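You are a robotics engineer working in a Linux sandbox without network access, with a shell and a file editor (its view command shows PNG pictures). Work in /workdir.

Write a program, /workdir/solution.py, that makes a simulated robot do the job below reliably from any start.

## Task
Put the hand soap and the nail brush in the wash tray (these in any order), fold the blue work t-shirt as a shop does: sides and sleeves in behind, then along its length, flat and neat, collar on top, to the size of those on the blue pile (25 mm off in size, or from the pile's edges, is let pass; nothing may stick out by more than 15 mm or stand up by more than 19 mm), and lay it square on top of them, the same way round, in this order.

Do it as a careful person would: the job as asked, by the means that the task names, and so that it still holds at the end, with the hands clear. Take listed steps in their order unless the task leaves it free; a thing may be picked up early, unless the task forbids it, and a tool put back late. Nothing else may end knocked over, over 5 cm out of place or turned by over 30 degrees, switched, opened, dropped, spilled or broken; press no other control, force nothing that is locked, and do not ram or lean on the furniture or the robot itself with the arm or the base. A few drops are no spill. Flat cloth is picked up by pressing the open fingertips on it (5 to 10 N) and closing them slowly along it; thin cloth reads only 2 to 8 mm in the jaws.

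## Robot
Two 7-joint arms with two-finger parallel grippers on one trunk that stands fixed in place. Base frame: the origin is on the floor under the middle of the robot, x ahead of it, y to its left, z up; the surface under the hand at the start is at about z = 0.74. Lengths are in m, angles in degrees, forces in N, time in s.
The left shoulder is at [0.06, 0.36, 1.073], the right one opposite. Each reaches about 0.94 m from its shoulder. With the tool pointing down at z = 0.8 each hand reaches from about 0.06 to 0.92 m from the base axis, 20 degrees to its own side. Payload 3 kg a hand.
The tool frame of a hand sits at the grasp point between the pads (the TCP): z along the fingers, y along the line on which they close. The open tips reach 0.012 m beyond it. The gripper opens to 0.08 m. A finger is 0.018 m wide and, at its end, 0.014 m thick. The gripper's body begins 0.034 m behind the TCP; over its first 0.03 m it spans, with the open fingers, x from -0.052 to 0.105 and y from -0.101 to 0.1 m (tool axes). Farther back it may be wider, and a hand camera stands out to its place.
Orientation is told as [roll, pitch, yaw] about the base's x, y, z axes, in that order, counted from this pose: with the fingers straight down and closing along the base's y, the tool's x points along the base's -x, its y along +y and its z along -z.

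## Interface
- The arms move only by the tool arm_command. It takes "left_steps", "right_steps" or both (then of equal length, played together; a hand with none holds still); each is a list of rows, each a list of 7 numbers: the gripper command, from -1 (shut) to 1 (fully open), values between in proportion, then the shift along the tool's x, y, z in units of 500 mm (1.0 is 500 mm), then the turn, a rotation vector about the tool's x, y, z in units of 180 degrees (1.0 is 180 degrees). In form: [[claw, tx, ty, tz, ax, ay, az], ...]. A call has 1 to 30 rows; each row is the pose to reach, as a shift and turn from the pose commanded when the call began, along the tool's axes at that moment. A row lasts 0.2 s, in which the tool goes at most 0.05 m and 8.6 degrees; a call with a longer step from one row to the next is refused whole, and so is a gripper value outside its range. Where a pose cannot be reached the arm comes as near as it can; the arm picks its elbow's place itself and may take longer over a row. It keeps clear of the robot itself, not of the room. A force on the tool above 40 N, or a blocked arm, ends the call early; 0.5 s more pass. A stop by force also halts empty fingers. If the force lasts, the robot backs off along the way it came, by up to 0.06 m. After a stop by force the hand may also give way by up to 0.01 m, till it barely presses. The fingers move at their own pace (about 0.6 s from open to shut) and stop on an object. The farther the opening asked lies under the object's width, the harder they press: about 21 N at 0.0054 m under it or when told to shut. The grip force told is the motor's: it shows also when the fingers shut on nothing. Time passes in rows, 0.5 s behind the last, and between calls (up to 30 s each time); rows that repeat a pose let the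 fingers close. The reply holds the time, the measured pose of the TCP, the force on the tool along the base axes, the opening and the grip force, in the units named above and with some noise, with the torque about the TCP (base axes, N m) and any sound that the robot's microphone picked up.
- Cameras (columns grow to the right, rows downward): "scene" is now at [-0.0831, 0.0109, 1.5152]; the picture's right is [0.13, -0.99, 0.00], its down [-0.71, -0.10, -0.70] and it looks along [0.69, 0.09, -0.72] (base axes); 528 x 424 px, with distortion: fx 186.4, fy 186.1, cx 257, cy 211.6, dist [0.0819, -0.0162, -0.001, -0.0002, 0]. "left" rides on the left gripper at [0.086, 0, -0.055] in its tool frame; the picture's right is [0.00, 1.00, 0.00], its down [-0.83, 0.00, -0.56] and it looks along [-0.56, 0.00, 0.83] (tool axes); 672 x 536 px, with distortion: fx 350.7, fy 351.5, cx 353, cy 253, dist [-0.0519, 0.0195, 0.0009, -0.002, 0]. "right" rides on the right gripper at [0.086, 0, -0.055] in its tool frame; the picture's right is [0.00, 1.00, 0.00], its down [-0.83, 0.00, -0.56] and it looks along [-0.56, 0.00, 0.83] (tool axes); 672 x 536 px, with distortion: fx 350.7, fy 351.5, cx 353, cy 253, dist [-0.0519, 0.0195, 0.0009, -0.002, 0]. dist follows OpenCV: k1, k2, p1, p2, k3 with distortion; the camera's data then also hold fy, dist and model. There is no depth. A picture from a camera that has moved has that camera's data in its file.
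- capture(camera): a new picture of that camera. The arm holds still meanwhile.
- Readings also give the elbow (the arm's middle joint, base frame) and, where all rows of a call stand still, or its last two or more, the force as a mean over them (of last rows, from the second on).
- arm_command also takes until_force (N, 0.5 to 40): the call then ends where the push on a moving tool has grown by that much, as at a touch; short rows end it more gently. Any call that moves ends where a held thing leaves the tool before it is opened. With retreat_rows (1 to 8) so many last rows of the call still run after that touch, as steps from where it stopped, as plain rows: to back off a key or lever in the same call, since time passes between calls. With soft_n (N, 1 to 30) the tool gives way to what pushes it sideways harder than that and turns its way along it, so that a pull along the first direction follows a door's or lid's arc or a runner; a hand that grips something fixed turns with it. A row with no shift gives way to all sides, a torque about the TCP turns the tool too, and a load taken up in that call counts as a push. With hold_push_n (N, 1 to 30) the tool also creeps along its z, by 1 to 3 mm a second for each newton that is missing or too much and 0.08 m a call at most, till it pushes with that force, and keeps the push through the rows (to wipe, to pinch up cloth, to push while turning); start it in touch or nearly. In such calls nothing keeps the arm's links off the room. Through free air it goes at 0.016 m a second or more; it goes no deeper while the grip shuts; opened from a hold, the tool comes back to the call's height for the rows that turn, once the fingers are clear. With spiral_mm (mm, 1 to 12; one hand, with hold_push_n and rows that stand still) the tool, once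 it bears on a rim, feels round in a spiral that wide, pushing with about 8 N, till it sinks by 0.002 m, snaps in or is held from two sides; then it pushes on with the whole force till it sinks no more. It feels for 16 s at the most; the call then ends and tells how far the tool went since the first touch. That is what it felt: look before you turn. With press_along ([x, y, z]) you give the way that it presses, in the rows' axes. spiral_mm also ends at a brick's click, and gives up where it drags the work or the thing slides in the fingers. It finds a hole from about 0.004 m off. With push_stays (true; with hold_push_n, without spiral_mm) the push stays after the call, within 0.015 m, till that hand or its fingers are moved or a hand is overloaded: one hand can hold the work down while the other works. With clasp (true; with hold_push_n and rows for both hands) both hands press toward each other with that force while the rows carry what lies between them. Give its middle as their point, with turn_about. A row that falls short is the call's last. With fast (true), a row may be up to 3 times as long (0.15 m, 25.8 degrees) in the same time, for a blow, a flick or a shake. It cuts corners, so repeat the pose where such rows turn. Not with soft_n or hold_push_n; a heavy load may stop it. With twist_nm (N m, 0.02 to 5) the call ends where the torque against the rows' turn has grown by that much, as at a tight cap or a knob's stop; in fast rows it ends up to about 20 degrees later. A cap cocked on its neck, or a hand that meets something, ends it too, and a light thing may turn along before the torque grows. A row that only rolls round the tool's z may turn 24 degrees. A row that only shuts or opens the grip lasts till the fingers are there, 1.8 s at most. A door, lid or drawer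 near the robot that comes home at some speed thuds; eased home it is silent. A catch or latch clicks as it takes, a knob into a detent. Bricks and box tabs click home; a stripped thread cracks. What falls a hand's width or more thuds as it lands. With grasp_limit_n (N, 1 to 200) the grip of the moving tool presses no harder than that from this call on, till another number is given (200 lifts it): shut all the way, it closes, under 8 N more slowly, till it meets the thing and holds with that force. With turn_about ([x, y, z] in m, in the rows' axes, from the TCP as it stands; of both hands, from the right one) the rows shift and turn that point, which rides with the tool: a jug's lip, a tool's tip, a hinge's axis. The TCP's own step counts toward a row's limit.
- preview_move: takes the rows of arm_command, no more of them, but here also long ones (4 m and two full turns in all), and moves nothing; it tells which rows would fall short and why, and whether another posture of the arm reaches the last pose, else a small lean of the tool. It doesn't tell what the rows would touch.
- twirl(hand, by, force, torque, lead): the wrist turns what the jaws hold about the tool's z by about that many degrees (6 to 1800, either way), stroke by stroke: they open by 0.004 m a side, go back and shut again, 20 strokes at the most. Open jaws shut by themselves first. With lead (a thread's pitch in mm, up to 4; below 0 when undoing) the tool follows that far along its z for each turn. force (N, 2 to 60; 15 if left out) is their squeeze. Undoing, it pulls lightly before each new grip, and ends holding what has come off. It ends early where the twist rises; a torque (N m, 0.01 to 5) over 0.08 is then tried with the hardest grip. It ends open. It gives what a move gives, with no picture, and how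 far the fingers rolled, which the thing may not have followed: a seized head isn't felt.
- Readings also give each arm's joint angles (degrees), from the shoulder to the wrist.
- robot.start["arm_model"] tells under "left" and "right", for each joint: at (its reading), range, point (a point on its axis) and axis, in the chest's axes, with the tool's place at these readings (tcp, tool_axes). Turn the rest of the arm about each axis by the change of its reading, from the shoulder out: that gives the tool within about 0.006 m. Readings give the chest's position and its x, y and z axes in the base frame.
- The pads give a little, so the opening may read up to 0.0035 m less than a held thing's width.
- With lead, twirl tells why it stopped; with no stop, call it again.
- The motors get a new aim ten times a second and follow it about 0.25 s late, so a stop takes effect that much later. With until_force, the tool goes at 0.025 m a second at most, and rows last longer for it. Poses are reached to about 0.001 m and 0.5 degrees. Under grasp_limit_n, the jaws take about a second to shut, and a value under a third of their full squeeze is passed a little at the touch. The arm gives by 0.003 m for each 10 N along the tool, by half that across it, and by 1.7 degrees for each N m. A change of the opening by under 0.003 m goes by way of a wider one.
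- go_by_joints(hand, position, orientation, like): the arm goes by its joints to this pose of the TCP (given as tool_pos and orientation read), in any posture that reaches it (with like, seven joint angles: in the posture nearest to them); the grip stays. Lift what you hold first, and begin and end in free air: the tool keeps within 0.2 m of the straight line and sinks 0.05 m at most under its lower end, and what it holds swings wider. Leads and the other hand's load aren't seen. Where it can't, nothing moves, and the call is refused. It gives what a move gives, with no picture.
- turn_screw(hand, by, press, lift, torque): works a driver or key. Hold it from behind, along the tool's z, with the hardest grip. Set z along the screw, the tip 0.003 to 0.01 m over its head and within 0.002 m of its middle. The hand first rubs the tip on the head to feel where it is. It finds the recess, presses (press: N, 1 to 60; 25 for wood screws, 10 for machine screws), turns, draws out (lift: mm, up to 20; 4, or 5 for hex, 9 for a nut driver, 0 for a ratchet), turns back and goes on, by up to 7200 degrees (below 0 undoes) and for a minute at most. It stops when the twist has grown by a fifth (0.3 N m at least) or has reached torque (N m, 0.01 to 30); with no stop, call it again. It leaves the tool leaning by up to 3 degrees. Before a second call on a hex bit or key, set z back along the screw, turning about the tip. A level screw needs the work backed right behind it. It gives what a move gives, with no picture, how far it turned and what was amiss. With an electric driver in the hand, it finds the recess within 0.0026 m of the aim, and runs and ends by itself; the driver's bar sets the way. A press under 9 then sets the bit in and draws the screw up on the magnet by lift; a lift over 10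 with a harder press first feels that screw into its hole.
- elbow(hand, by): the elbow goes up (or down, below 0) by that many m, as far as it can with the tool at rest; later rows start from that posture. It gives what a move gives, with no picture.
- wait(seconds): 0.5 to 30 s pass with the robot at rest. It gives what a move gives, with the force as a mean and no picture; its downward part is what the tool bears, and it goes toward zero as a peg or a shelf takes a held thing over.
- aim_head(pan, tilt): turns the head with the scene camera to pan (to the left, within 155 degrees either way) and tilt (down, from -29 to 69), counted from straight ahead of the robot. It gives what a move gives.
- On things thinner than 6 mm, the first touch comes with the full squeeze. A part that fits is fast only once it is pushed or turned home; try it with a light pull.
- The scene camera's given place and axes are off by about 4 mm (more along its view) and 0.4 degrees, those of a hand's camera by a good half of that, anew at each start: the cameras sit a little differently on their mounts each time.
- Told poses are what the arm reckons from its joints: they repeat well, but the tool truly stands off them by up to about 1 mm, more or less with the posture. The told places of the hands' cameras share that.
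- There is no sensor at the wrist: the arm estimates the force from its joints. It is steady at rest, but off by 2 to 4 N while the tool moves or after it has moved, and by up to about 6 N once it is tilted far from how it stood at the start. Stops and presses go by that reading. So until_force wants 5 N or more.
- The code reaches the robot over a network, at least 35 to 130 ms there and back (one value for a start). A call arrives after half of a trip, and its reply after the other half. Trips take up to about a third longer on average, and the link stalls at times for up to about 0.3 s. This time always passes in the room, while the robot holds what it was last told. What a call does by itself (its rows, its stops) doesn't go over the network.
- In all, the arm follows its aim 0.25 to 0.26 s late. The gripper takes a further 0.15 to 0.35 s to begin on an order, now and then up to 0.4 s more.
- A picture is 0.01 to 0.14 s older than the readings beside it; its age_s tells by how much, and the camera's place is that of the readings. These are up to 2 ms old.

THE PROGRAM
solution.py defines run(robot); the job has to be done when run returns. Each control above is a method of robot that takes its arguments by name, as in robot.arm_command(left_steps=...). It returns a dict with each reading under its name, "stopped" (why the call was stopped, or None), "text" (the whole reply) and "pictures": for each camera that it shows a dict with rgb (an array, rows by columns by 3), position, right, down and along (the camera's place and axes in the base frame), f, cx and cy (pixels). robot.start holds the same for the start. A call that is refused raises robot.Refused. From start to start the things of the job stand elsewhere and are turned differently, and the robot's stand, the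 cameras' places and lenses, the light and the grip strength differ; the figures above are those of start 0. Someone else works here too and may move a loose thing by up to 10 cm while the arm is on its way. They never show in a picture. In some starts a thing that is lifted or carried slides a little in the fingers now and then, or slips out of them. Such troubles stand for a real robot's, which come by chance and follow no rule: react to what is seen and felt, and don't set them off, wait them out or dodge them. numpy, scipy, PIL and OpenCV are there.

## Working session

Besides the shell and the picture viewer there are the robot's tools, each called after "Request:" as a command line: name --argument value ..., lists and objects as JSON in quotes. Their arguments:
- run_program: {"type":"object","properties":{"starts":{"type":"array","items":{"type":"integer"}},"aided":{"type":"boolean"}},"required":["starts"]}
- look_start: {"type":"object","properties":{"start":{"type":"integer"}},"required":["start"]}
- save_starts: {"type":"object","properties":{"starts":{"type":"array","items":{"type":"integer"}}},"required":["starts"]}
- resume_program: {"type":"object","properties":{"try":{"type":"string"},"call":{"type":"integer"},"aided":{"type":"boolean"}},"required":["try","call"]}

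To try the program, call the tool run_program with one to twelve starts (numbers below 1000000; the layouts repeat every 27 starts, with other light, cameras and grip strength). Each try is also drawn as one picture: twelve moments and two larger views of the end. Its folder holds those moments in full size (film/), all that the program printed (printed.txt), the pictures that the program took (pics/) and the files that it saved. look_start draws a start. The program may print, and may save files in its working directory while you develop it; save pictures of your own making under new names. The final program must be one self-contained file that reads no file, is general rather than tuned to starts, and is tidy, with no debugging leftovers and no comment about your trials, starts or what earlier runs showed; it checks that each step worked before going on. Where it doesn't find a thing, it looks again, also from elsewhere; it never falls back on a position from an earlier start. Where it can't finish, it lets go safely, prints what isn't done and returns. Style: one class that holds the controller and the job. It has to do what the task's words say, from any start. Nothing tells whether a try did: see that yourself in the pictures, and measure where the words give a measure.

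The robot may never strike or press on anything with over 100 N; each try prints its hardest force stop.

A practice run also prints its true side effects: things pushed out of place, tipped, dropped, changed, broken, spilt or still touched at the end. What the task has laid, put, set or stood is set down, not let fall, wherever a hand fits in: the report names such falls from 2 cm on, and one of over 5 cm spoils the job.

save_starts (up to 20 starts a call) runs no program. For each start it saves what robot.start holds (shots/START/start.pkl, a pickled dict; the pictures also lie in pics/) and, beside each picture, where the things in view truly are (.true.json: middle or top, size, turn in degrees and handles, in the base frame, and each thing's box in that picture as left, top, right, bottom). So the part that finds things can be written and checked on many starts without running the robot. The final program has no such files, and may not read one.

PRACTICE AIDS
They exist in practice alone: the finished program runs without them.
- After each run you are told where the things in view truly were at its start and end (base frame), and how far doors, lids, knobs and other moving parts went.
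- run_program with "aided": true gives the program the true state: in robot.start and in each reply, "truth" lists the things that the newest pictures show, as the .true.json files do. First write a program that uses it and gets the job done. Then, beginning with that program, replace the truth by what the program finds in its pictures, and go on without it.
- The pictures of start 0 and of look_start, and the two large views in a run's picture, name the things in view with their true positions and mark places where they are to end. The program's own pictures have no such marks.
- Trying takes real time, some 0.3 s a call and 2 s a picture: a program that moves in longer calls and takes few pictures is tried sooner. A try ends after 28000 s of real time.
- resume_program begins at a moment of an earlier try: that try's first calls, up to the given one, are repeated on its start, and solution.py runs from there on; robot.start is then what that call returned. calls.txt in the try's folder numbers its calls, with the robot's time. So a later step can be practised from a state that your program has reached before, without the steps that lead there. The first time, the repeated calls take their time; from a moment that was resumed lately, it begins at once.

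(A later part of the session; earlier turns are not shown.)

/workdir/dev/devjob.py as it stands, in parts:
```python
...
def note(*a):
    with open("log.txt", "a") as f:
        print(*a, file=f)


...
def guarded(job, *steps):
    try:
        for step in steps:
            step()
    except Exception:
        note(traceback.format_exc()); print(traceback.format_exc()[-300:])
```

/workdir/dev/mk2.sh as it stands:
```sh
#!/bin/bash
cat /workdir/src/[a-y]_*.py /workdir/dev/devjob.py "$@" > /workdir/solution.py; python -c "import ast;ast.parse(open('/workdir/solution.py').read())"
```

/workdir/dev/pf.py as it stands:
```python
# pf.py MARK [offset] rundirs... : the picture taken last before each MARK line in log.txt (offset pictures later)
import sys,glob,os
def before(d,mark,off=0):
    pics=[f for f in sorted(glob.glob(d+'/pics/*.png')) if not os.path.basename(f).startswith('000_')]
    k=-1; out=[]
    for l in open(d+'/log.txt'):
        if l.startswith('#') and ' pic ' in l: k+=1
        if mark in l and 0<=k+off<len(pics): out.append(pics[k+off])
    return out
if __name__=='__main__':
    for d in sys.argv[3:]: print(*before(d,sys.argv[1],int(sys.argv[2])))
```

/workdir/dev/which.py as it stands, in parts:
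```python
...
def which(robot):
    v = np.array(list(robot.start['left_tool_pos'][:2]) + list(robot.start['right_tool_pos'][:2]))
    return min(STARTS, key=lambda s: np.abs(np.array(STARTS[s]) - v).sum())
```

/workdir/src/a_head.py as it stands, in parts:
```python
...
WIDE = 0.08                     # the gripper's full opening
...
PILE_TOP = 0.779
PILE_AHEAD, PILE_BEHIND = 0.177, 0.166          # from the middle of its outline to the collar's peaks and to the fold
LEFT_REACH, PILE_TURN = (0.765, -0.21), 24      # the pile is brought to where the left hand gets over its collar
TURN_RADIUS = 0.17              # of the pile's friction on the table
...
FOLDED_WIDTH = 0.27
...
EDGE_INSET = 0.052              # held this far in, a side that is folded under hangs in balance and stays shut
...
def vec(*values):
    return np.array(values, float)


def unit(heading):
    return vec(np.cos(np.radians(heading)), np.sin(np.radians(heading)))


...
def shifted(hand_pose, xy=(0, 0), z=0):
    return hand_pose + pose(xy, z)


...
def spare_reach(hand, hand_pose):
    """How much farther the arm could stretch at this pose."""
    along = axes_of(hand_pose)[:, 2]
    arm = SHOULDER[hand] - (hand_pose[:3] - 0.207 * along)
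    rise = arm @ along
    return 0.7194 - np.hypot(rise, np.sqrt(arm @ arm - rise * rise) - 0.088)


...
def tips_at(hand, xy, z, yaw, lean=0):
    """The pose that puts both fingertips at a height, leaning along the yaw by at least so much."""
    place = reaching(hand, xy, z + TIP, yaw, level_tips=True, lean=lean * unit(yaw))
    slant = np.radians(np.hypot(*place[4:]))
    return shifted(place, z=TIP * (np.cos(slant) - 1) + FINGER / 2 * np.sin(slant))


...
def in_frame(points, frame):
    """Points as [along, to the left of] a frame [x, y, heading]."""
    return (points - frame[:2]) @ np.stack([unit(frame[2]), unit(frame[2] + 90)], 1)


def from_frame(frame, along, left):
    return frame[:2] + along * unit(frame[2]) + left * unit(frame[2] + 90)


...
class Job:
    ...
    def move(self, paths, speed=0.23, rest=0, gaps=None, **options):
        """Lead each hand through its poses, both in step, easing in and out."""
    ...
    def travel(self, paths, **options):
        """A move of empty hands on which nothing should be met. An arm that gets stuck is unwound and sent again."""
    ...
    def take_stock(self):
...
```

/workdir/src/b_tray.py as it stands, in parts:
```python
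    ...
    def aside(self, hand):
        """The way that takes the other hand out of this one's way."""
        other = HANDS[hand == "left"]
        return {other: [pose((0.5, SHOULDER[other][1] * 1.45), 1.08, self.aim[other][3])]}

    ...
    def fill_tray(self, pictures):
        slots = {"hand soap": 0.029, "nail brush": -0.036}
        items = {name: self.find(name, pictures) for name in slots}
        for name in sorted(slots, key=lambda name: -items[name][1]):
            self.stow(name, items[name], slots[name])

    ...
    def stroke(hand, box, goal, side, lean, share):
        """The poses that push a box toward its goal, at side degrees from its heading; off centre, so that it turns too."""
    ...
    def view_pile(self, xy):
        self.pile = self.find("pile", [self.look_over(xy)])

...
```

```bash
cd /workdir; for s in 1 4 25 26; do echo == $s; grep -A3 "drag_pile" runs/029_start$s/log.txt | awk '/^#/{h=$1" "$7" "$8" "$9" "$10; st=($0~/STOP/)} /^ +r \[/{r=$0} /^ +q/{ if (r ~ /0\.7[89]/) print h, substr(r,7,85), $0}' | cut -c1-190; done; grep -h TEXT runs/029_start4/log.txt | sed -n '5p;12p' | cut -c1-700
```

```text
== 1
#82     r [ 0.784 -0.417  0.789] [ 0. 12.  0.] op 0.0798 F [-6.0, -0.1, 14.7]  OFF [ 0.    -0         q [-6.0, 48.7, 1.6, 92.4, -0.3, 26.8, -4.8]
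#83     r [ 0.64  -0.457  0.789] [-0. 13. -0.] op 0.0801 F [8.6, 0.7, 13.6]  OFF [ 0.005  0.          q [-14.1, 32.1, 4.2, 126.2, 0.7, 9.2, -11.4]
#94     r [ 0.61  -0.369  0.789] [26. 11.  5.] op 0.0801 F [-8.6, 0.1, 20.1]  OFF [-0.    -0.         q [-7.1, 28.6, 6.7, 132.1, 14.7, 9.3, -42.2]
#95 in row 4 (right r [ 0.627 -0.374  0.79 ] [27. 10.  5.] op 0.0798 F [-0.4, -0.4, 6.0]  OFF [-0.002 -0.         q [-6.7, 29.8, 5.7, 128.9, 13.8, 11.4, -41.9]
== 4
#95 in row 8 (right r [ 0.758 -0.543  0.791] [-3. 12. -1.] op 0.08 F [-0.6, 2.1, 1.6]  OFF [-0.002  0.001         q [-19.4, 48.0, 5.0, 93.5, -2.4, 27.1, -11.0]
#100 in row 8 (right r [ 0.759 -0.543  0.791] [-3. 12. -1.] op 0.08 F [0.2, 3.2, 3.3]  OFF [ 0.001  0.             q [-19.3, 48.0, 4.8, 93.6, -1.9, 26.8, -11.5]
#105 in row 8 (right r [ 0.761 -0.541  0.79 ] [-4. 12. -1.] op 0.08 F [0.0, 3.2, 3.5]  OFF [0.    0.    0.         q [-19.1, 48.3, 4.8, 93.0, -2.3, 27.0, -10.4]
#110     r [ 0.76  -0.543  0.789] [-4. 12. -1.] op 0.08 F [-8.5, 4.2, 18.4]  OFF [-0.    -0.00         q [-19.1, 48.6, 4.7, 92.8, -2.1, 27.0, -10.5]
#111     r [ 0.64  -0.474  0.789] [-4. 13. -1.] op 0.0797 F [5.6, -1.5, 20.2]  OFF [ 0.005 -0.         q [-15.7, 32.4, 4.0, 125.5, -2.1, 9.6, -6.3]
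#122 in row 8 (right r [ 0.611 -0.361  0.791] [26. 11.  5.] op 0.08 F [-0.8, 2.4, 4.9]  OFF [-0.001 -0.            q [-7.6, 28.3, 7.7, 132.4, 12.1, 9.1, -39.5]
#127 in row 7 (right r [ 0.609 -0.363  0.792] [26. 11.  5.] op 0.08 F [-1.1, -0.2, 3.7]  OFF [ 0.     0.           q [-6.3, 27.9, 6.6, 132.6, 14.5, 9.4, -41.4]
#132 in row 7 (right r [ 0.608 -0.363  0.791] [27. 10.  5.] op 0.08 F [-1.1, 1.6, 2.6]  OFF [-0.001 -0.            q [-4.9, 27.8, 5.5, 132.6, 16.5, 9.6, -43.0]
#137     r [ 0.609 -0.364  0.789] [26. 11.  5.] op 0.08 F [-6.7, -0.1, 22.1]  OFF [ 0.    -0.0         q [-4.3, 28.4, 5.1, 132.2, 18.4, 9.2, -44.4]
#138 in row 5 (right r [ 0.629 -0.372  0.79 ] [26. 11.  5.] op 0.0797 F [-1.9, 2.5, 2.7]  OFF [ 0.     0.0         q [-4.4, 30.0, 4.1, 128.4, 17.4, 11.6, -44.2]
== 25
#85     r [ 0.817 -0.423  0.789] [13. 12.  3.] op 0.0794 F [-5.9, 0.6, 16.0]  OFF [ 0.    -0.         q [-2.4, 54.3, -3.3, 81.2, 11.1, 33.6, -25.7]
#86     r [ 0.634 -0.406  0.789] [13. 12.  3.] op 0.0794 F [10.3, 1.0, 15.6]  OFF [ 0.005 -0.         q [-5.6, 30.8, 2.2, 127.9, 15.1, 9.5, -31.4]
#97     r [ 0.609 -0.362  0.789] [28. 10.  5.] op 0.0794 F [-2.5, 2.6, 17.9]  OFF [-0.001 -0.         q [-0.2, 28.3, 1.9, 131.6, 24.6, 10.3, -49.9]
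#98 in row 4 (right r [ 0.616 -0.367  0.79 ] [27. 10.  5.] op 0.0798 F [1.7, 2.6, 8.9]  OFF [-0.015  0.00         q [0.2, 28.8, 0.8, 130.1, 23.7, 11.8, -49.3]
#103 in row 8 (right r [ 0.613 -0.364  0.79 ] [28. 11.  6.] op 0.0794 F [1.3, 0.1, 2.5]  OFF [-0.    -0.           q [0.0, 28.5, 1.6, 131.0, 25.7, 10.6, -51.1]
#108 in row 7 (right r [ 0.614 -0.362  0.791] [27. 11.  5.] op 0.0794 F [0.6, 0.1, 3.1]  OFF [-0.     0.00         q [0.7, 28.4, 1.0, 130.9, 25.0, 11.0, -49.9]
#113 in row 8 (right r [ 0.612 -0.364  0.79 ] [27. 11.  6.] op 0.0794 F [1.3, 0.2, 4.1]  OFF [-0.001 -0.           q [0.5, 28.3, 1.1, 131.2, 26.1, 10.7, -51.2]
#118 in row 9 (right r [ 0.612 -0.363  0.79 ] [27. 11.  6.] op 0.0794 F [1.3, 0.7, 5.4]  OFF [-0.001 -0.           q [0.6, 28.4, 1.1, 131.0, 25.8, 10.8, -50.8]
#123     r [ 0.614 -0.364  0.789] [28. 11.  5.] op 0.0794 F [-8.0, -1.1, 22.6]  OFF [ 0.    -0         q [0.8, 28.9, 0.8, 130.5, 26.1, 11.0, -51.3]
#124 in row 3 (right r [ 0.615 -0.365  0.79 ] [28. 10.  5.] op 0.0794 F [-0.6, 0.5, 7.6]  OFF [-0.016  0.0         q [1.3, 28.7, 0.1, 130.4, 25.5, 11.6, -50.7]
#129     r [ 0.613 -0.365  0.789] [28. 11.  6.] op 0.0794 F [-8.0, 1.4, 23.2]  OFF [-0.    -0.         q [1.1, 28.9, 0.4, 130.5, 27.2, 11.2, -52.7]
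#130 in row 5 (right r [ 0.632 -0.375  0.79 ] [28. 11.  6.] op 0.0794 F [0.2, 0.5, 6.1]  OFF [-0.001  0.00         q [0.7, 30.4, -0.5, 127.0, 26.1, 13.2, -52.5]
== 26
#82     r [ 0.757 -0.556  0.789] [20. 11.  4.] op 0.0795 F [-6.2, 1.3, 13.5]  OFF [ 0.     0.         q [-17.3, 49.1, 1.1, 90.6, 12.2, 31.4, -46.9]
#83     r [ 0.612 -0.357  0.789] [20. 12.  4.] op 0.0789 F [6.7, -9.5, 14.3]  OFF [ 0.005 -0.         q [-2.8, 28.6, 4.2, 132.4, 15.7, 7.6, -34.7]
        TEXT right joints allow a turn about the tool's z of: [160.0, -230.0] | stops so far: 1, the hardest at 40 N | stopped in row 8 (right hand): the force on the tool passed its limit at 40 N (the readings are from after the stop); the commanded pose is now the measured one
        TEXT right joints allow a turn about the tool's z of: [250.0, -120.0] | stops so far: 8, the hardest at 40 N | stopped in row 4 (right hand): the force on the tool passed its limit at 40 N (the readings are from after the stop); the commanded pose is now the measured one
```

```bash
cd /workdir; python - <<'EOF'
import sys; sys.path.insert(0,'/workdir/dev')
from pf import before
import cv2, numpy as np
rows=[]
for s in (1,4,25,26):
    d=f'/workdir/runs/029_start{s}'
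    fs=[before(d,'MISFIT',k)[0] for k in (-3,-2,-1)]
    rows.append(np.vstack([cv2.resize(np.clip(cv2.imread(f)[70:290,215:435]*1.4,0,255).astype(np.uint8),(400,400),interpolation=cv2.INTER_CUBIC) for f in fs]))
cv2.imwrite('/workdir/tmp/a.png',np.hstack(rows))
EOF
for s in 1 25; do awk '/lift_by_cross_fold>pinch/{p=1} /MISFIT/{exit} p' runs/029_start$s/log.txt | grep -v " q " | cut -c1-210| tail -27; done
```

```text
#105 t=218.3 r=1135 lift_by_cross_fold>sweep  
      l [ 0.732 -0.026  1.148] [-135.    4.  -16.] op 0.0063 F [-2.4, -0.2, -1.6] 
      r [ 0.627 -0.134  1.149] [45. 21. 21.] op 0.0075 F [-0.8, -1.1, -1.0] 
#106 pic scene {'own_corners': [[0.739, -0.039, 0.826], [0.633, -0.115, 0.854], [0.675, -0.058, 0.906], [0.656, -0.132, 0.924]], 'neck': [0.692, -0.105, 0.822], 'top_z': 1.168}
      true pile [0.657, -0.354, 0.769] 27.0
#107 t=223.1 r=1196 lay_on_pile>sweep  
      l [ 0.782 -0.209  1.152] [-64.  37. -45.] op 0.006 F [-0.2, -2.9, 0.3] 
      r [ 0.849 -0.343  1.153] [116.  13.  14.] op 0.0072 F [-1.3, 0.4, 0.2] 
#108 pic scene {'own_corners': [[0.795, -0.228, 0.845], [0.878, -0.372, 0.86], [0.803, -0.296, 0.898], [0.864, -0.312, 0.932]], 'neck': [0.828, -0.273, 0.838], 'top_z': 1.18}
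      true pile [0.657, -0.354, 0.769] 27.0
#109 t=227.9 r=1277 lay_on_pile>sweep  
      l [ 0.477 -0.36   0.808] [-63.  54.  -7.] op 0.006 F [1.1, -4.0, 1.8] 
      r [ 0.545 -0.495  0.806] [116.  30.  42.] op 0.0072 F [-0.3, -1.7, 0.4] 
#110 pic scene {'own_corners': [[0.738, -0.245, 0.791], [0.797, -0.404, 0.795], [0.72, -0.337, 0.789], [0.74, -0.367, 0.801]], 'neck': [0.802, -0.298, 0.781], 'top_z': 0.83}
      true pile [0.657, -0.354, 0.769] 27.0
#111 t=229.5 r=1301 let_go>grip  
      l [ 0.477 -0.36   0.807] [-64.  54.  -7.] op 0.0261 F [0.0, -4.1, 2.7] 
      r [ 0.546 -0.495  0.807] [116.  30.  42.] op 0.0261 F [-0.8, -1.9, 0.8] 
#112 t=231.3 r=1320 lay_on_pile>let_go  
      l [ 0.442 -0.355  0.898] [-64.  54.  -7.] op 0.0261 F [-2.1, -4.0, 0.6] 
      r [ 0.525 -0.523  0.897] [116.  30.  42.] op 0.0261 F [-0.9, -2.9, 0.5] 
#113 t=234.6 r=1324 wrapped>fold_and_stack  
      l [0.5   0.102 1.   ] [-45.   0.   0.] op 0.0261 F [-1.0, -2.2, -1.8] 
      r [ 0.45  -0.463  1.048] [60.  0.  0.] op 0.0261 F [0.4, -0.4, -0.3] 
#114 t=237.4 r=1327 fold_and_stack>look_over  
      r [ 0.442 -0.363  1.248] [ 0.  0. -0.] op 0.0798 F [0.4, -1.2, -0.1] 
#115 pic right {'own_corners': [[0.738, -0.245, 0.791], [0.798, -0.404, 0.795], [0.721, -0.337, 0.788], [0.741, -0.366, 0.801]], 'neck': [0.802, -0.298, 0.781], 'top_z': 0.827}
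#140 t=296.4 r=1457 lift_by_cross_fold>sweep  
      l [ 0.735 -0.025  1.147] [-135.    4.  -15.] op 0.0072 F [1.3, 2.6, 0.5] 
      r [ 0.626 -0.136  1.148] [45. 21. 21.] op 0.0072 F [-0.1, 0.8, 0.6] 
#141 pic scene {'own_corners': [[0.746, -0.008, 0.817], [0.644, -0.114, 0.865], [0.677, -0.067, 0.904], [0.642, -0.141, 0.936]], 'neck': [0.728, -0.059, 0.816], 'top_z': 1.167}
      true pile [0.66, -0.36, 0.769] 28.0
#142 t=301.3 r=1521 lay_on_pile>sweep  
      l [ 0.78  -0.204  1.149] [-61.  35. -42.] op 0.0072 F [2.6, 3.3, 0.5]  OFF [-0.    -0.001 -0.005 -0.373 -0.118  0.279]
      r [ 0.858 -0.34   1.151] [119.  15.  14.] op 0.0072 F [-0.1, 1.6, 1.7] 
#143 pic scene {'own_corners': [[0.771, -0.24, 0.833], [0.874, -0.376, 0.867], [0.848, -0.308, 0.895], [0.867, -0.312, 0.946]], 'neck': [0.794, -0.272, 0.836], 'top_z': 1.173}
      true pile [0.66, -0.36, 0.769] 28.0
#144 t=306.2 r=1590 lay_on_pile>sweep  
      l [ 0.481 -0.367  0.806] [-61.  54.  -4.] op 0.0072 F [2.4, 3.4, 3.1]  OFF [-0.002  0.001 -0.003 -0.399 -0.076 -0.035]
      r [ 0.56  -0.504  0.807] [119.  27.  43.] op 0.0072 F [1.4, 0.7, 1.6] 
#145 pic scene {'own_corners': [[0.752, -0.236, 0.789], [0.796, -0.403, 0.784], [0.747, -0.359, 0.789], [0.73, -0.372, 0.801]], 'neck': [0.78, -0.25, 0.787], 'top_z': 0.824}
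      true pile [0.66, -0.36, 0.769] 28.0
#146 t=307.5 r=1608 let_go>grip  
      l [ 0.482 -0.367  0.807] [-61.  54.  -5.] op 0.0258 F [3.8, 4.2, 4.0] 
      r [ 0.56  -0.505  0.807] [119.  28.  43.] op 0.0262 F [1.7, 0.2, 1.7] 
#147 t=309.3 r=1625 lay_on_pile>let_go  
      l [ 0.445 -0.364  0.894] [-61.  54.  -4.] op 0.0262 F [3.0, 3.4, 2.0]  OFF [-0.002  0.001 -0.005 -0.475 -0.195 -0.025]
      r [ 0.541 -0.534  0.897] [119.  28.  43.] op 0.0262 F [-0.4, -0.1, 0.8] 
#148 t=312.7 r=1628 wrapped>fold_and_stack  
      l [0.499 0.1   0.998] [-45.   0.   0.] op 0.0262 F [0.6, 1.5, 0.4] 
      r [ 0.45  -0.466  1.048] [60. -0. -0.] op 0.0262 F [-0.3, -0.4, 1.5] 
#149 t=315.4 r=1631 fold_and_stack>look_over  
      r [ 0.45  -0.365  1.249] [ 0.  0. -0.] op 0.0802 F [-0.8, -0.3, 0.5] 
#150 pic right {'own_corners': [[0.749, -0.236, 0.789], [0.794, -0.403, 0.784], [0.743, -0.359, 0.789], [0.728, -0.371, 0.799]], 'neck': [0.772, -0.254, 0.781], 'top_z': 0.824}
```

View /workdir/tmp/a.png

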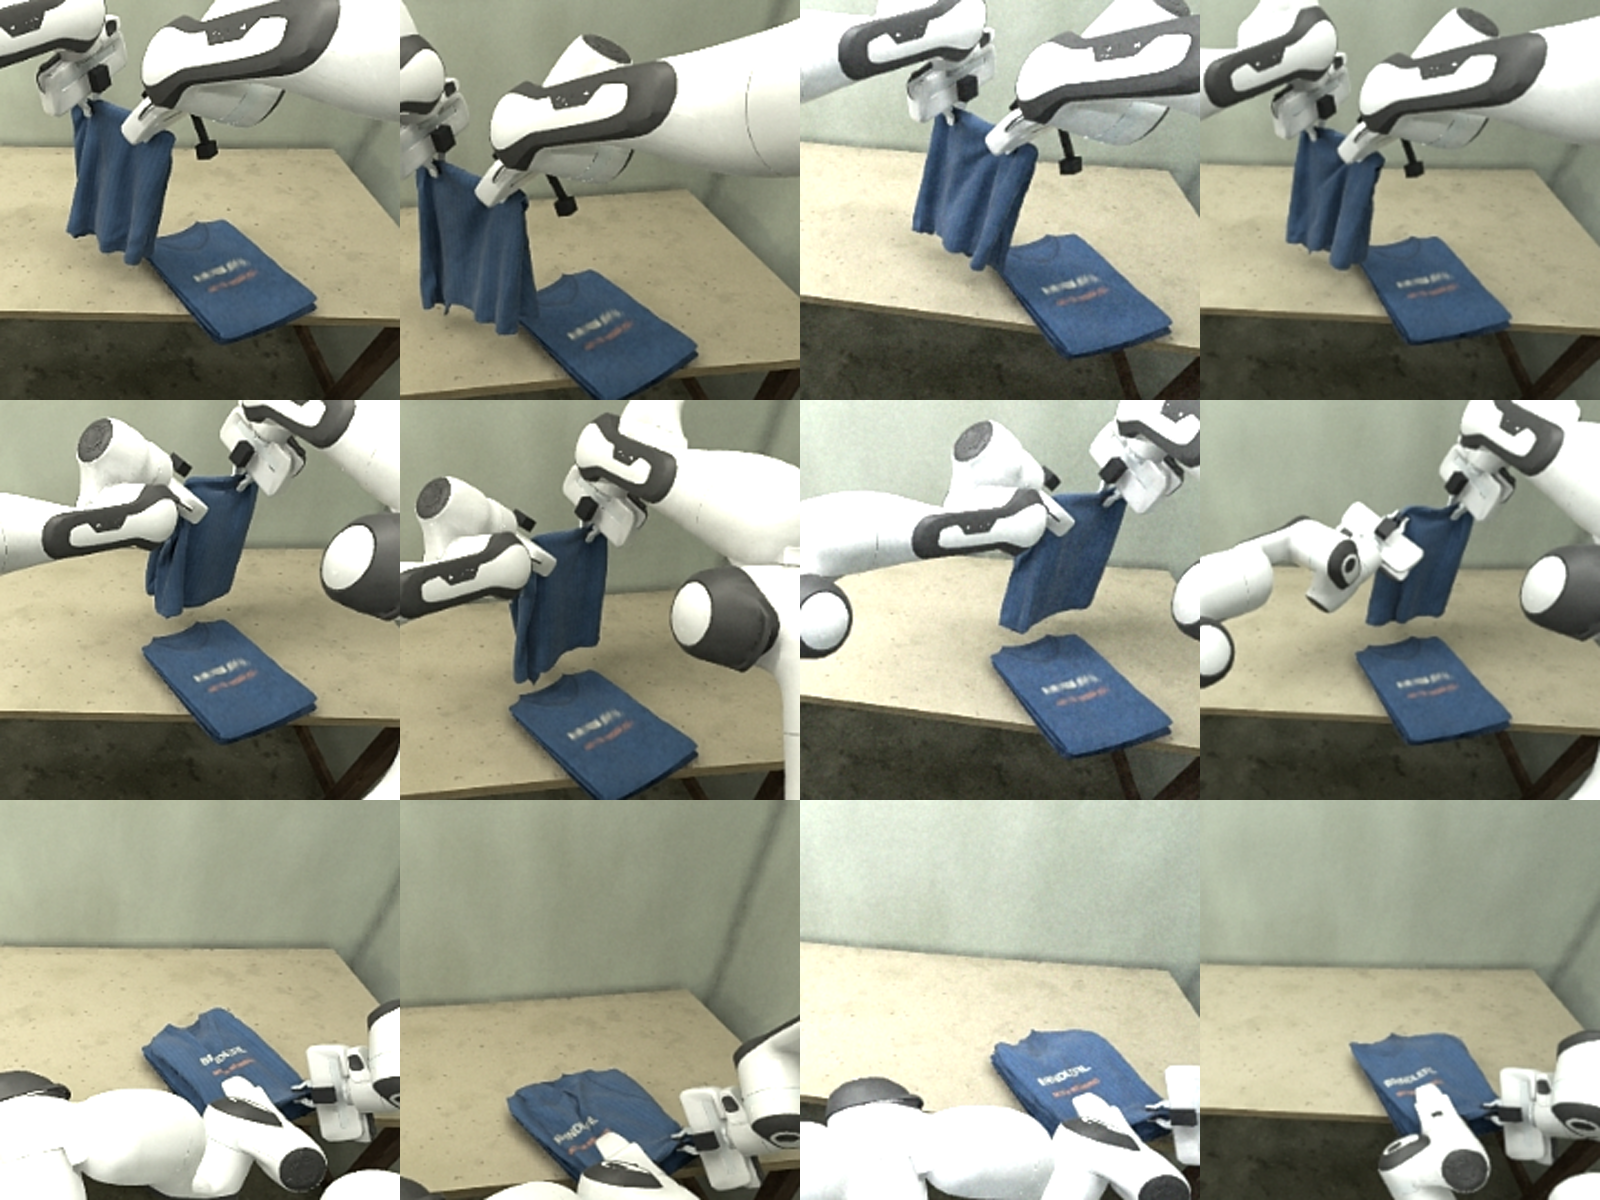

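```bash
cd /workdir; cat > dev/r13.py <<'EOF'

LEFT_REACH = (0.765, -0.33)
class X(Dev):
    def drag_pile(self, xy):
        way, yaw = xy - self.pile[:2], self.pile[2]
        press = tips_at("right", from_frame(self.pile, -0.02, 0), PILE_TOP - 0.007, yaw, lean=12)
        self.travel({"right": [shifted(press, z=0.09), shifted(press, z=0.015)], **self.aside("right")}, gaps={"right": WIDE})
        idle = self.state["right_force"][2]
        ok = self.move({"right": [press]}, speed=0.02)
        if ok:
            f = self.state["right_force"][2] - idle
            press = shifted(press, z=-np.clip((self.force - f) / 2300, -0.002, 0.005))
            ok = self.move({"right": [press, shifted(press, way * (1 + 0.003 / np.linalg.norm(way)))]}, speed=0.05)
            self.out.append(f"drag{self.force}({f:.0f}>{self.state['right_force'][2]-idle:.0f})" + ("" if ok else "STOP"))
        else:
            self.out.append("pressSTOP")
        self.travel({"right": [shifted(self.aim["right"], z=0.07)]})
        return self.pile[:2] + self.aim["right"][:2] - press[:2]

    def fetch_pile(self):
        for _ in range(6):
            turn = PILE_TURN - self.pile[2] if self.pile[2] < PILE_TURN - 8 else 0
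            heading = self.pile[2] + turn
            goal = vec(*from_frame(vec(*LEFT_REACH, heading), -PILE_AHEAD, EDGE_INSET - FOLDED_WIDTH / 2), heading)
            run_up = np.radians(turn) * TURN_RADIUS ** 2 / 0.12
            target = goal[:2] - run_up * unit(heading + 90 - turn / 2)
            if np.linalg.norm(target - self.pile[:2]) > 0.035:
                self.view_pile(self.drag_pile(target)); self.out[-1] += f"e{np.linalg.norm(target - self.pile[:2])*1000:.0f}"
            elif turn:
                self.view_pile(self.shove("right", self.pile, goal, 90))
            else:
                return

    def shove(self, hand, box, goal, side, lean=0):
        strokes = [self.stroke(hand, box, goal, side, lean, share) for share in (1, 0.6, 0.3, 0)]
        if side == -90 and self.trail:
            strokes = [[p - vec(0, 0, 0, 180, 0, 0) for p in s] for s in strokes]
        strokes = [[shifted(p, z=self.dz) for p in s] for s in strokes]
        start, *path = max(strokes, key=lambda path: min(0, *(spare_reach(hand, place) for place in path)))
        self.travel({hand: [shifted(start, z=0.12), shifted(start, z=0.03)], **self.aside(hand)}, gaps={hand: WIDE})
        ok = self.move({hand: [start]}, until_force=8) and self.move({hand: path}, speed=self.speed)
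        self.out.append(f"s{side:.0f}" + ("" if ok else "STOP"))
        end = self.aim[hand]
        clear = shifted(end, -0.015 * unit(box[2] + side), 0.004)
        self.travel({hand: [clear, shifted(clear, z=0.08)]})
        return box[:2] + end[:2] - path[0][:2]

    def return_pile(self, lean):
        home = self.pile_home
        for _ in range(6):
            ahead, left = -in_frame(self.pile[:2], home)
            if abs(left) < 0.02 and ahead < 0.02:
                return
            side = 90 * np.sign(left) if abs(left) >= 0.02 else 0
            self.view_pile(self.shove("right", self.pile, home, side, lean=lean))


def run(robot):
    j = X(robot); n = which(robot); j.out = []; j.trail = False; j.dz = 0; j.speed = 0.1
    def go():
        j.fill_tray(j.take_stock())
        j.view_pile(j.pile); j.pile_home = j.pile
        for k in range(3):
            j.force = (8, 11, 14)[(n + k) % 3]; j.trail = False; j.dz = 0; j.speed = 0.1
            j.fetch_pile()
            v = (n + k) % 4
            j.trail, lean, j.dz, j.speed = ((False, 14, 0, 0.1), (True, 10, 0, 0.1), (False, 14, 0.002, 0.1), (False, 14, 0, 0.05))[v]
            j.out.append(f"| V{v}:"); j.return_pile(lean); j.out.append(f"err{np.linalg.norm(j.pile[:2]-j.pile_home[:2])*1000:.0f},{j.pile[2]-j.pile_home[2]:.0f} ||")
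    guarded(j, go)
    note("RESULT", *j.out)
EOF
dev/mk2.sh dev/which.py dev/r13.py
```

```text
(no output)
```

Request:
run_program --starts '[0,1,2,3,4,5,6,7]' --aided true

```text
start 0: the program ran to its end; ended at 301 s after 137 calls; force stops 1, the hardest at 40 N; side effects: none; picture: runs/031_start0/film.png
truly, at the start (base frame, m): hand soap middle [0.604, -0.107, 0.752], turned -89.0 degrees; wash tray top [0.695, 0.33, 0.744], turned -90.0 degrees; nail brush middle [0.621, -0.206, 0.753], turned -115.0 degrees; blue work t-shirt middle [0.768, -0.025, 0.764], its own corners (two of the hem, then the upper outer ends) [[0.737, 0.151, 0.75], [0.764, 0.064, 0.741], [0.823, 0.102, 0.741], [0.798, 0.022, 0.784]], the middle of its top edge [0.762, 0.011, 0.776], 22% lying open; wash tray middle [0.695, 0.33, 0.751], turned -90.0 degrees; folded blue t-shirt middle [0.803, -0.542, 0.769], turned -97.0 degrees; folded blue t-shirt middle [0.807, -0.555, 0.749], turned -99.0 degrees
truly, at the end (base frame, m): hand soap middle [0.725, 0.332, 0.756], turned -89.0 degrees; wash tray top [0.695, 0.33, 0.744], turned -90.0 degrees; nail brush middle [0.66, 0.33, 0.757], turned -90.0 degrees; blue work t-shirt middle [0.768, -0.025, 0.764], its own corners (two of the hem, then the upper outer ends) [[0.737, 0.151, 0.75], [0.764, 0.064, 0.741], [0.823, 0.102, 0.741], [0.798, 0.022, 0.784]], the middle of its top edge [0.762, 0.011, 0.776], 22% lying open; wash tray middle [0.695, 0.33, 0.751], turned -90.0 degrees

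start 1: the program ran to its end; ended at 258 s after 116 calls; force stops 1, the hardest at 40 N; side effects: none; picture: runs/031_start1/film.png
truly, at the start (base frame, m): hand soap middle [0.606, -0.103, 0.752], turned -61.0 degrees; wash tray top [0.695, 0.33, 0.744], turned -90.0 degrees; nail brush middle [0.589, -0.272, 0.753], turned -77.0 degrees; blue work t-shirt middle [0.768, -0.025, 0.764], its own corners (two of the hem, then the upper outer ends) [[0.737, 0.151, 0.75], [0.764, 0.064, 0.741], [0.823, 0.102, 0.741], [0.798, 0.022, 0.784]], the middle of its top edge [0.762, 0.011, 0.776], 22% lying open; wash tray middle [0.695, 0.33, 0.751], turned -90.0 degrees; folded blue t-shirt middle [0.821, -0.409, 0.769], turned -90.0 degrees; folded blue t-shirt middle [0.827, -0.418, 0.749], turned -93.0 degrees
truly, at the end (base frame, m): hand soap middle [0.72, 0.325, 0.756], turned -90.0 degrees; wash tray top [0.695, 0.33, 0.744], turned -90.0 degrees; nail brush middle [0.659, 0.33, 0.757], turned -90.0 degrees; blue work t-shirt middle [0.768, -0.025, 0.764], its own corners (two of the hem, then the upper outer ends) [[0.737, 0.151, 0.75], [0.764, 0.064, 0.741], [0.823, 0.102, 0.741], [0.798, 0.022, 0.784]], the middle of its top edge [0.762, 0.011, 0.776], 22% lying open; wash tray middle [0.695, 0.33, 0.751], turned -90.0 degrees

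start 2: the program ran to its end; ended at 422 s after 190 calls; force stops 5, the hardest at 40 N; side effects: none; picture: runs/031_start2/film.png
truly, at the start (base frame, m): hand soap middle [0.591, -0.099, 0.752], turned -73.0 degrees; wash tray top [0.695, 0.33, 0.744], turned -90.0 degrees; nail brush middle [0.585, -0.294, 0.753], turned -99.0 degrees; blue work t-shirt middle [0.768, -0.025, 0.764], its own corners (two of the hem, then the upper outer ends) [[0.737, 0.15, 0.75], [0.764, 0.064, 0.741], [0.823, 0.102, 0.741], [0.798, 0.021, 0.784]], the middle of its top edge [0.762, 0.011, 0.776], 22% lying open; wash tray middle [0.695, 0.33, 0.751], turned -90.0 degrees
truly, at the end (base frame, m): hand soap middle [0.724, 0.329, 0.756], turned -90.0 degrees; wash tray top [0.695, 0.33, 0.744], turned -90.0 degrees; nail brush middle [0.662, 0.331, 0.757], turned -90.0 degrees; blue work t-shirt middle [0.768, -0.025, 0.764], its own corners (two of the hem, then the upper outer ends) [[0.737, 0.15, 0.75], [0.764, 0.064, 0.741], [0.823, 0.102, 0.741], [0.799, 0.019, 0.784]], the middle of its top edge [0.762, 0.011, 0.776], 22% lying open; wash tray middle [0.695, 0.33, 0.751], turned -90.0 degrees

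start 3: the program ran to its end; ended at 437 s after 196 calls; force stops 9, the hardest at 40 N; side effects: none; picture: runs/031_start3/film.png
truly, at the start (base frame, m): hand soap middle [0.617, -0.145, 0.752], turned -98.0 degrees; wash tray top [0.695, 0.33, 0.744], turned -90.0 degrees; nail brush middle [0.69, -0.271, 0.753], turned -102.0 degrees; blue work t-shirt middle [0.768, -0.025, 0.764], its own corners (two of the hem, then the upper outer ends) [[0.737, 0.15, 0.75], [0.764, 0.064, 0.741], [0.823, 0.102, 0.741], [0.798, 0.021, 0.784]], the middle of its top edge [0.762, 0.011, 0.776], 22% lying open; wash tray middle [0.695, 0.33, 0.751], turned -90.0 degrees
truly, at the end (base frame, m): hand soap middle [0.724, 0.327, 0.756], turned -90.0 degrees; wash tray top [0.695, 0.33, 0.744], turned -90.0 degrees; nail brush middle [0.656, 0.329, 0.757], turned -90.0 degrees; blue work t-shirt middle [0.768, -0.025, 0.764], its own corners (two of the hem, then the upper outer ends) [[0.737, 0.15, 0.75], [0.764, 0.064, 0.741], [0.823, 0.102, 0.741], [0.798, 0.021, 0.784]], the middle of its top edge [0.762, 0.011, 0.776], 22% lying open; wash tray middle [0.695, 0.33, 0.751], turned -90.0 degrees

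start 4: the program ran to its end; ended at 338 s after 159 calls; force stops 5, the hardest at 40 N; side effects: none; picture: runs/031_start4/film.png
truly, at the start (base frame, m): hand soap middle [0.667, -0.247, 0.752], turned -103.0 degrees; wash tray top [0.695, 0.33, 0.744], turned -90.0 degrees; nail brush middle [0.585, -0.322, 0.753], turned -85.0 degrees; blue work t-shirt middle [0.768, -0.025, 0.764], its own corners (two of the hem, then the upper outer ends) [[0.737, 0.15, 0.75], [0.764, 0.064, 0.741], [0.823, 0.102, 0.741], [0.798, 0.021, 0.784]], the middle of its top edge [0.762, 0.011, 0.776], 22% lying open; wash tray middle [0.695, 0.33, 0.751], turned -90.0 degrees
truly, at the end (base frame, m): hand soap middle [0.721, 0.327, 0.756], turned -90.0 degrees; wash tray top [0.695, 0.33, 0.744], turned -90.0 degrees; nail brush middle [0.658, 0.33, 0.757], turned -90.0 degrees; blue work t-shirt middle [0.768, -0.025, 0.764], its own corners (two of the hem, then the upper outer ends) [[0.737, 0.15, 0.75], [0.764, 0.064, 0.741], [0.823, 0.102, 0.741], [0.798, 0.021, 0.784]], the middle of its top edge [0.762, 0.011, 0.776], 22% lying open; wash tray middle [0.695, 0.33, 0.751], turned -90.0 degrees

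start 5: the program ran to its end; ended at 437 s after 202 calls; force stops 9, the hardest at 40 N; side effects: none; picture: runs/031_start5/film.png
truly, at the start (base frame, m): hand soap middle [0.675, -0.236, 0.752], turned -81.0 degrees; wash tray top [0.695, 0.33, 0.744], turned -90.0 degrees; nail brush middle [0.591, -0.269, 0.753], turned -115.0 degrees; blue work t-shirt middle [0.768, -0.025, 0.764], its own corners (two of the hem, then the upper outer ends) [[0.737, 0.15, 0.75], [0.764, 0.064, 0.741], [0.823, 0.102, 0.741], [0.798, 0.021, 0.784]], the middle of its top edge [0.762, 0.011, 0.776], 22% lying open; wash tray middle [0.695, 0.33, 0.751], turned -90.0 degrees
truly, at the end (base frame, m): hand soap middle [0.722, 0.331, 0.756], turned -90.0 degrees; wash tray top [0.695, 0.33, 0.744], turned -90.0 degrees; nail brush middle [0.658, 0.332, 0.757], turned -90.0 degrees; blue work t-shirt middle [0.768, -0.025, 0.764], its own corners (two of the hem, then the upper outer ends) [[0.737, 0.15, 0.75], [0.764, 0.064, 0.741], [0.823, 0.102, 0.741], [0.798, 0.02, 0.784]], the middle of its top edge [0.762, 0.011, 0.776], 22% lying open; wash tray middle [0.695, 0.33, 0.751], turned -90.0 degrees

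start 6: the program ran to its end; ended at 317 s after 138 calls; force stops 2, the hardest at 40 N; side effects: none; picture: runs/031_start6/film.png
truly, at the start (base frame, m): hand soap middle [0.608, -0.086, 0.752], turned -81.0 degrees; wash tray top [0.695, 0.33, 0.744], turned -90.0 degrees; nail brush middle [0.61, -0.217, 0.753], turned -84.0 degrees; blue work t-shirt middle [0.768, -0.025, 0.764], its own corners (two of the hem, then the upper outer ends) [[0.737, 0.15, 0.75], [0.764, 0.064, 0.741], [0.823, 0.102, 0.741], [0.798, 0.021, 0.784]], the middle of its top edge [0.762, 0.011, 0.776], 22% lying open; wash tray middle [0.695, 0.33, 0.751], turned -90.0 degrees; folded blue t-shirt middle [0.85, -0.462, 0.769], turned -94.0 degrees
truly, at the end (base frame, m): hand soap middle [0.721, 0.326, 0.756], turned -90.0 degrees; wash tray top [0.695, 0.33, 0.744], turned -90.0 degrees; nail brush middle [0.658, 0.327, 0.757], turned -90.0 degrees; blue work t-shirt middle [0.768, -0.025, 0.764], its own corners (two of the hem, then the upper outer ends) [[0.737, 0.15, 0.75], [0.764, 0.064, 0.741], [0.823, 0.102, 0.741], [0.798, 0.021, 0.784]], the middle of its top edge [0.762, 0.011, 0.776], 22% lying open; wash tray middle [0.695, 0.33, 0.751], turned -90.0 degrees

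start 7: the program ran to its end; ended at 297 s after 133 calls; force stops 2, the hardest at 40 N; side effects: none; picture: runs/031_start7/film.png
truly, at the start (base frame, m): hand soap middle [0.593, -0.199, 0.752], turned -76.0 degrees; wash tray top [0.695, 0.33, 0.744], turned -90.0 degrees; nail brush middle [0.585, -0.336, 0.753], turned -104.0 degrees; blue work t-shirt middle [0.768, -0.025, 0.764], its own corners (two of the hem, then the upper outer ends) [[0.737, 0.15, 0.75], [0.764, 0.064, 0.741], [0.823, 0.102, 0.741], [0.798, 0.021, 0.784]], the middle of its top edge [0.762, 0.011, 0.776], 22% lying open; wash tray middle [0.695, 0.33, 0.751], turned -90.0 degrees; folded blue t-shirt middle [0.831, -0.421, 0.769], turned -96.0 degrees
truly, at the end (base frame, m): hand soap middle [0.723, 0.324, 0.756], turned -90.0 degrees; wash tray top [0.695, 0.33, 0.744], turned -90.0 degrees; nail brush middle [0.657, 0.327, 0.757], turned -90.0 degrees; blue work t-shirt middle [0.768, -0.025, 0.764], its own corners (two of the hem, then the upper outer ends) [[0.737, 0.15, 0.75], [0.764, 0.064, 0.741], [0.823, 0.102, 0.741], [0.798, 0.021, 0.784]], the middle of its top edge [0.762, 0.011, 0.776], 22% lying open; wash tray middle [0.695, 0.33, 0.751], turned -90.0 degrees
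```

```bash
cd /workdir; grep -h RESULT runs/031_start*/log.txt
```

```text
RESULT drag8(6>8)e25 s90 drag8(8>18)e3 s90 | V0: s-90 s0 s-90 err7,5 || drag11(6>11)e2 s90 | V1: s-90 s0 err15,5 || drag14(7>13)e3 s90 | V2: s-90 s0STOP s0 err14,2 ||
RESULT drag11(9>10)e2 s90 | V1: s90 s0 err13,4 || drag14(9>13)e1 s90 | V2: s90 s0STOP s0 err11,1 || drag8(11>9)e20 s90 | V3: s90 s0 err10,2 ||
RESULT drag14(10>9)e40 s90 drag14(6>11)e3 s90 | V2: s90 s0STOP s-90 s0STOP s0 err10,1 || drag8(4>12)e4 s90 drag8(11>6)STOPe47 pressSTOPe46 drag8(15>3)STOPe30 s90 | V3: s90 s0 s-90 err5,8 || drag11(12>9)e23 s90 drag11(10>10)e4 s90 | V0: s90 s0 s-90 err6,6 ||
RESULT drag8(9>8)e6 s90 drag8(9>6)e2 s90 | V3: s-90 s0 s-90 err5,7 || drag11(9>12)e1 s90 drag11(9>0)STOPe44 drag11(12>4)STOPe42 drag11(11>4)STOPe39 drag11(11>3)STOPe39 | V0: s-90 s0STOP s-90 s0 err16,4 || drag14(8>10)e1 s90 drag14(7>6)STOPe49 pressSTOPe49 drag14(12>11)STOPe43 drag14(12>4)STOPe41 | V1: s-90 s0 s-90 err8,7 ||
RESULT drag11(14>6)e78 drag11(7>7)e2 s90 | V0: s-90 s0STOP s0 err11,5 || drag14(15>8)e5 s90 | V1: s-90 s0 err10,4 || drag8(7>6)e13 s90 | V2: s-90 s0STOP s0STOP s0STOP s0STOP s0 err16,2 ||
RESULT drag14(10>9)e3 s90 drag14(11>1)STOPe54 drag14(10>5)STOPe50 pressSTOPe49 drag14(10>14)e5 | V1: s0 s-90 err2,6 || drag8(10>8)e6 s90 drag8(12>2)STOPe38 drag8(12>4)STOPe32 s90 | V2: s-90 s0 s-90 err6,4 || drag11(9>6)e10 s90 drag11(8>4)STOPe46 pressSTOPe44 drag11(10>4)STOPe44 drag11(13>10)e11 | V3: s0STOP s-90 s0 err4,5 ||
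RESULT drag8(14>5)e102 drag8(9>8)e9 s90 | V2: s0STOP s0STOP s-90 s0 err5,1 || drag11(7>14)e4 s90 | V3: s90 s0 s-90 err8,4 || drag14(9>15)e2 s90 | V0: s90 s0 s-90 err9,4 ||
RESULT drag11(9>8)e6 s90 pressSTOPe36 s90 | V3: s90 s0 err10,5 || drag14(7>9)e3 s90 | V0: s90 s0STOP s0 err13,5 || drag8(9>8)e3 s90 | V1: s90 s0 err19,5 ||
```

```bash
cd /workdir; python - <<'EOF'
import sys; sys.path.insert(0,'/workdir/dev')
from pf import before
import cv2, numpy as np
a=cv2.imread(before('/workdir/runs/029_start13','FOLDLINE',-3)[0])[0:130,230:400]
b=cv2.imread('/workdir/start0/pics/000_scene.png')
c=cv2.imread(before('/workdir/runs/029_start26','MISFIT',-2)[0])[60:190,240:410]
d=cv2.imread(before('/workdir/runs/029_start4','MISFIT',-3)[0])[70:200,210:380]
e=cv2.imread(before('/workdir/runs/029_start1','MISFIT',-1)[0])[190:320,300:470]
f=lambda x:cv2.resize(np.clip(x*1.3,0,255).astype(np.uint8),None,fx=3.5,fy=3.5,interpolation=cv2.INTER_CUBIC)
cv2.imwrite('/workdir/tmp/a.png',np.vstack([np.hstack([f(a),f(c)]),np.hstack([f(d),f(e)])]))
EOF
ls runs/029_start4/film; grep -h "STOP" runs/031_start{3,5}/log.txt -A1 | grep -A1 drag_pile | grep " r " | cut -c1-130 | head
```

```text
00_0s.png
01_24s.png
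02_53s.png
03_92s.png
04_120s.png
05_138s.png
06_168s.png
07_205s.png
08_260s.png
09_336s.png
10_421s.png
11_471s.png
      r [ 0.624 -0.476  0.79 ] [15. 11.  3.] op 0.0795 F [-1.5, 0.9, 2.5]  OFF [-0.006  0.045  0.005 -0.355 -0.077 -0.098]
      r [ 0.622 -0.474  0.79 ] [16. 12.  3.] op 0.0792 F [1.7, -0.1, 4.8]  OFF [-0.008  0.046  0.004  0.076  0.188  0.069]
      r [ 0.623 -0.477  0.79 ] [16. 11.  3.] op 0.0799 F [-0.9, 1.2, 4.5]  OFF [-0.007  0.041  0.004  0.055 -0.099 -0.017]
      r [ 0.625 -0.483  0.79 ] [16. 12.  3.] op 0.0795 F [-3.6, 1.7, 5.1]  OFF [-0.005  0.035  0.004 -0.145  0.105 -0.002]
      r [ 0.632 -0.48   0.79 ] [14. 12.  3.] op 0.0795 F [-5.0, -1.3, 7.1]  OFF [-0.     0.047  0.008  0.004  0.097  0.024]
      r [ 0.63  -0.474  0.791] [14. 12.  3.] op 0.0795 F [-1.7, -0.5, 4.6]  OFF [-0.     0.001  0.005  0.108  0.286  0.092]
      r [ 0.631 -0.484  0.79 ] [13. 12.  3.] op 0.0799 F [-6.7, 0.0, 10.3]  OFF [-0.001  0.043  0.005 -0.292  0.014 -0.06 ]
      r [ 0.63  -0.483  0.79 ] [14. 12.  3.] op 0.0795 F [-0.8, -0.7, 3.6]  OFF [-0.001  0.043  0.005  0.175  0.185  0.084]
      r [ 0.634 -0.479  0.79 ] [13. 11.  3.] op 0.08 F [0.2, -1.1, 0.0]  OFF [ 0.002  0.05   0.006  0.305 -0.209  0.016]
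      r [ 0.631 -0.476  0.79 ] [14. 12.  3.] op 0.08 F [-2.9, -2.1, 3.2]  OFF [-0.001  0.051  0.006 -0.127 -0.091 -0.049]
```

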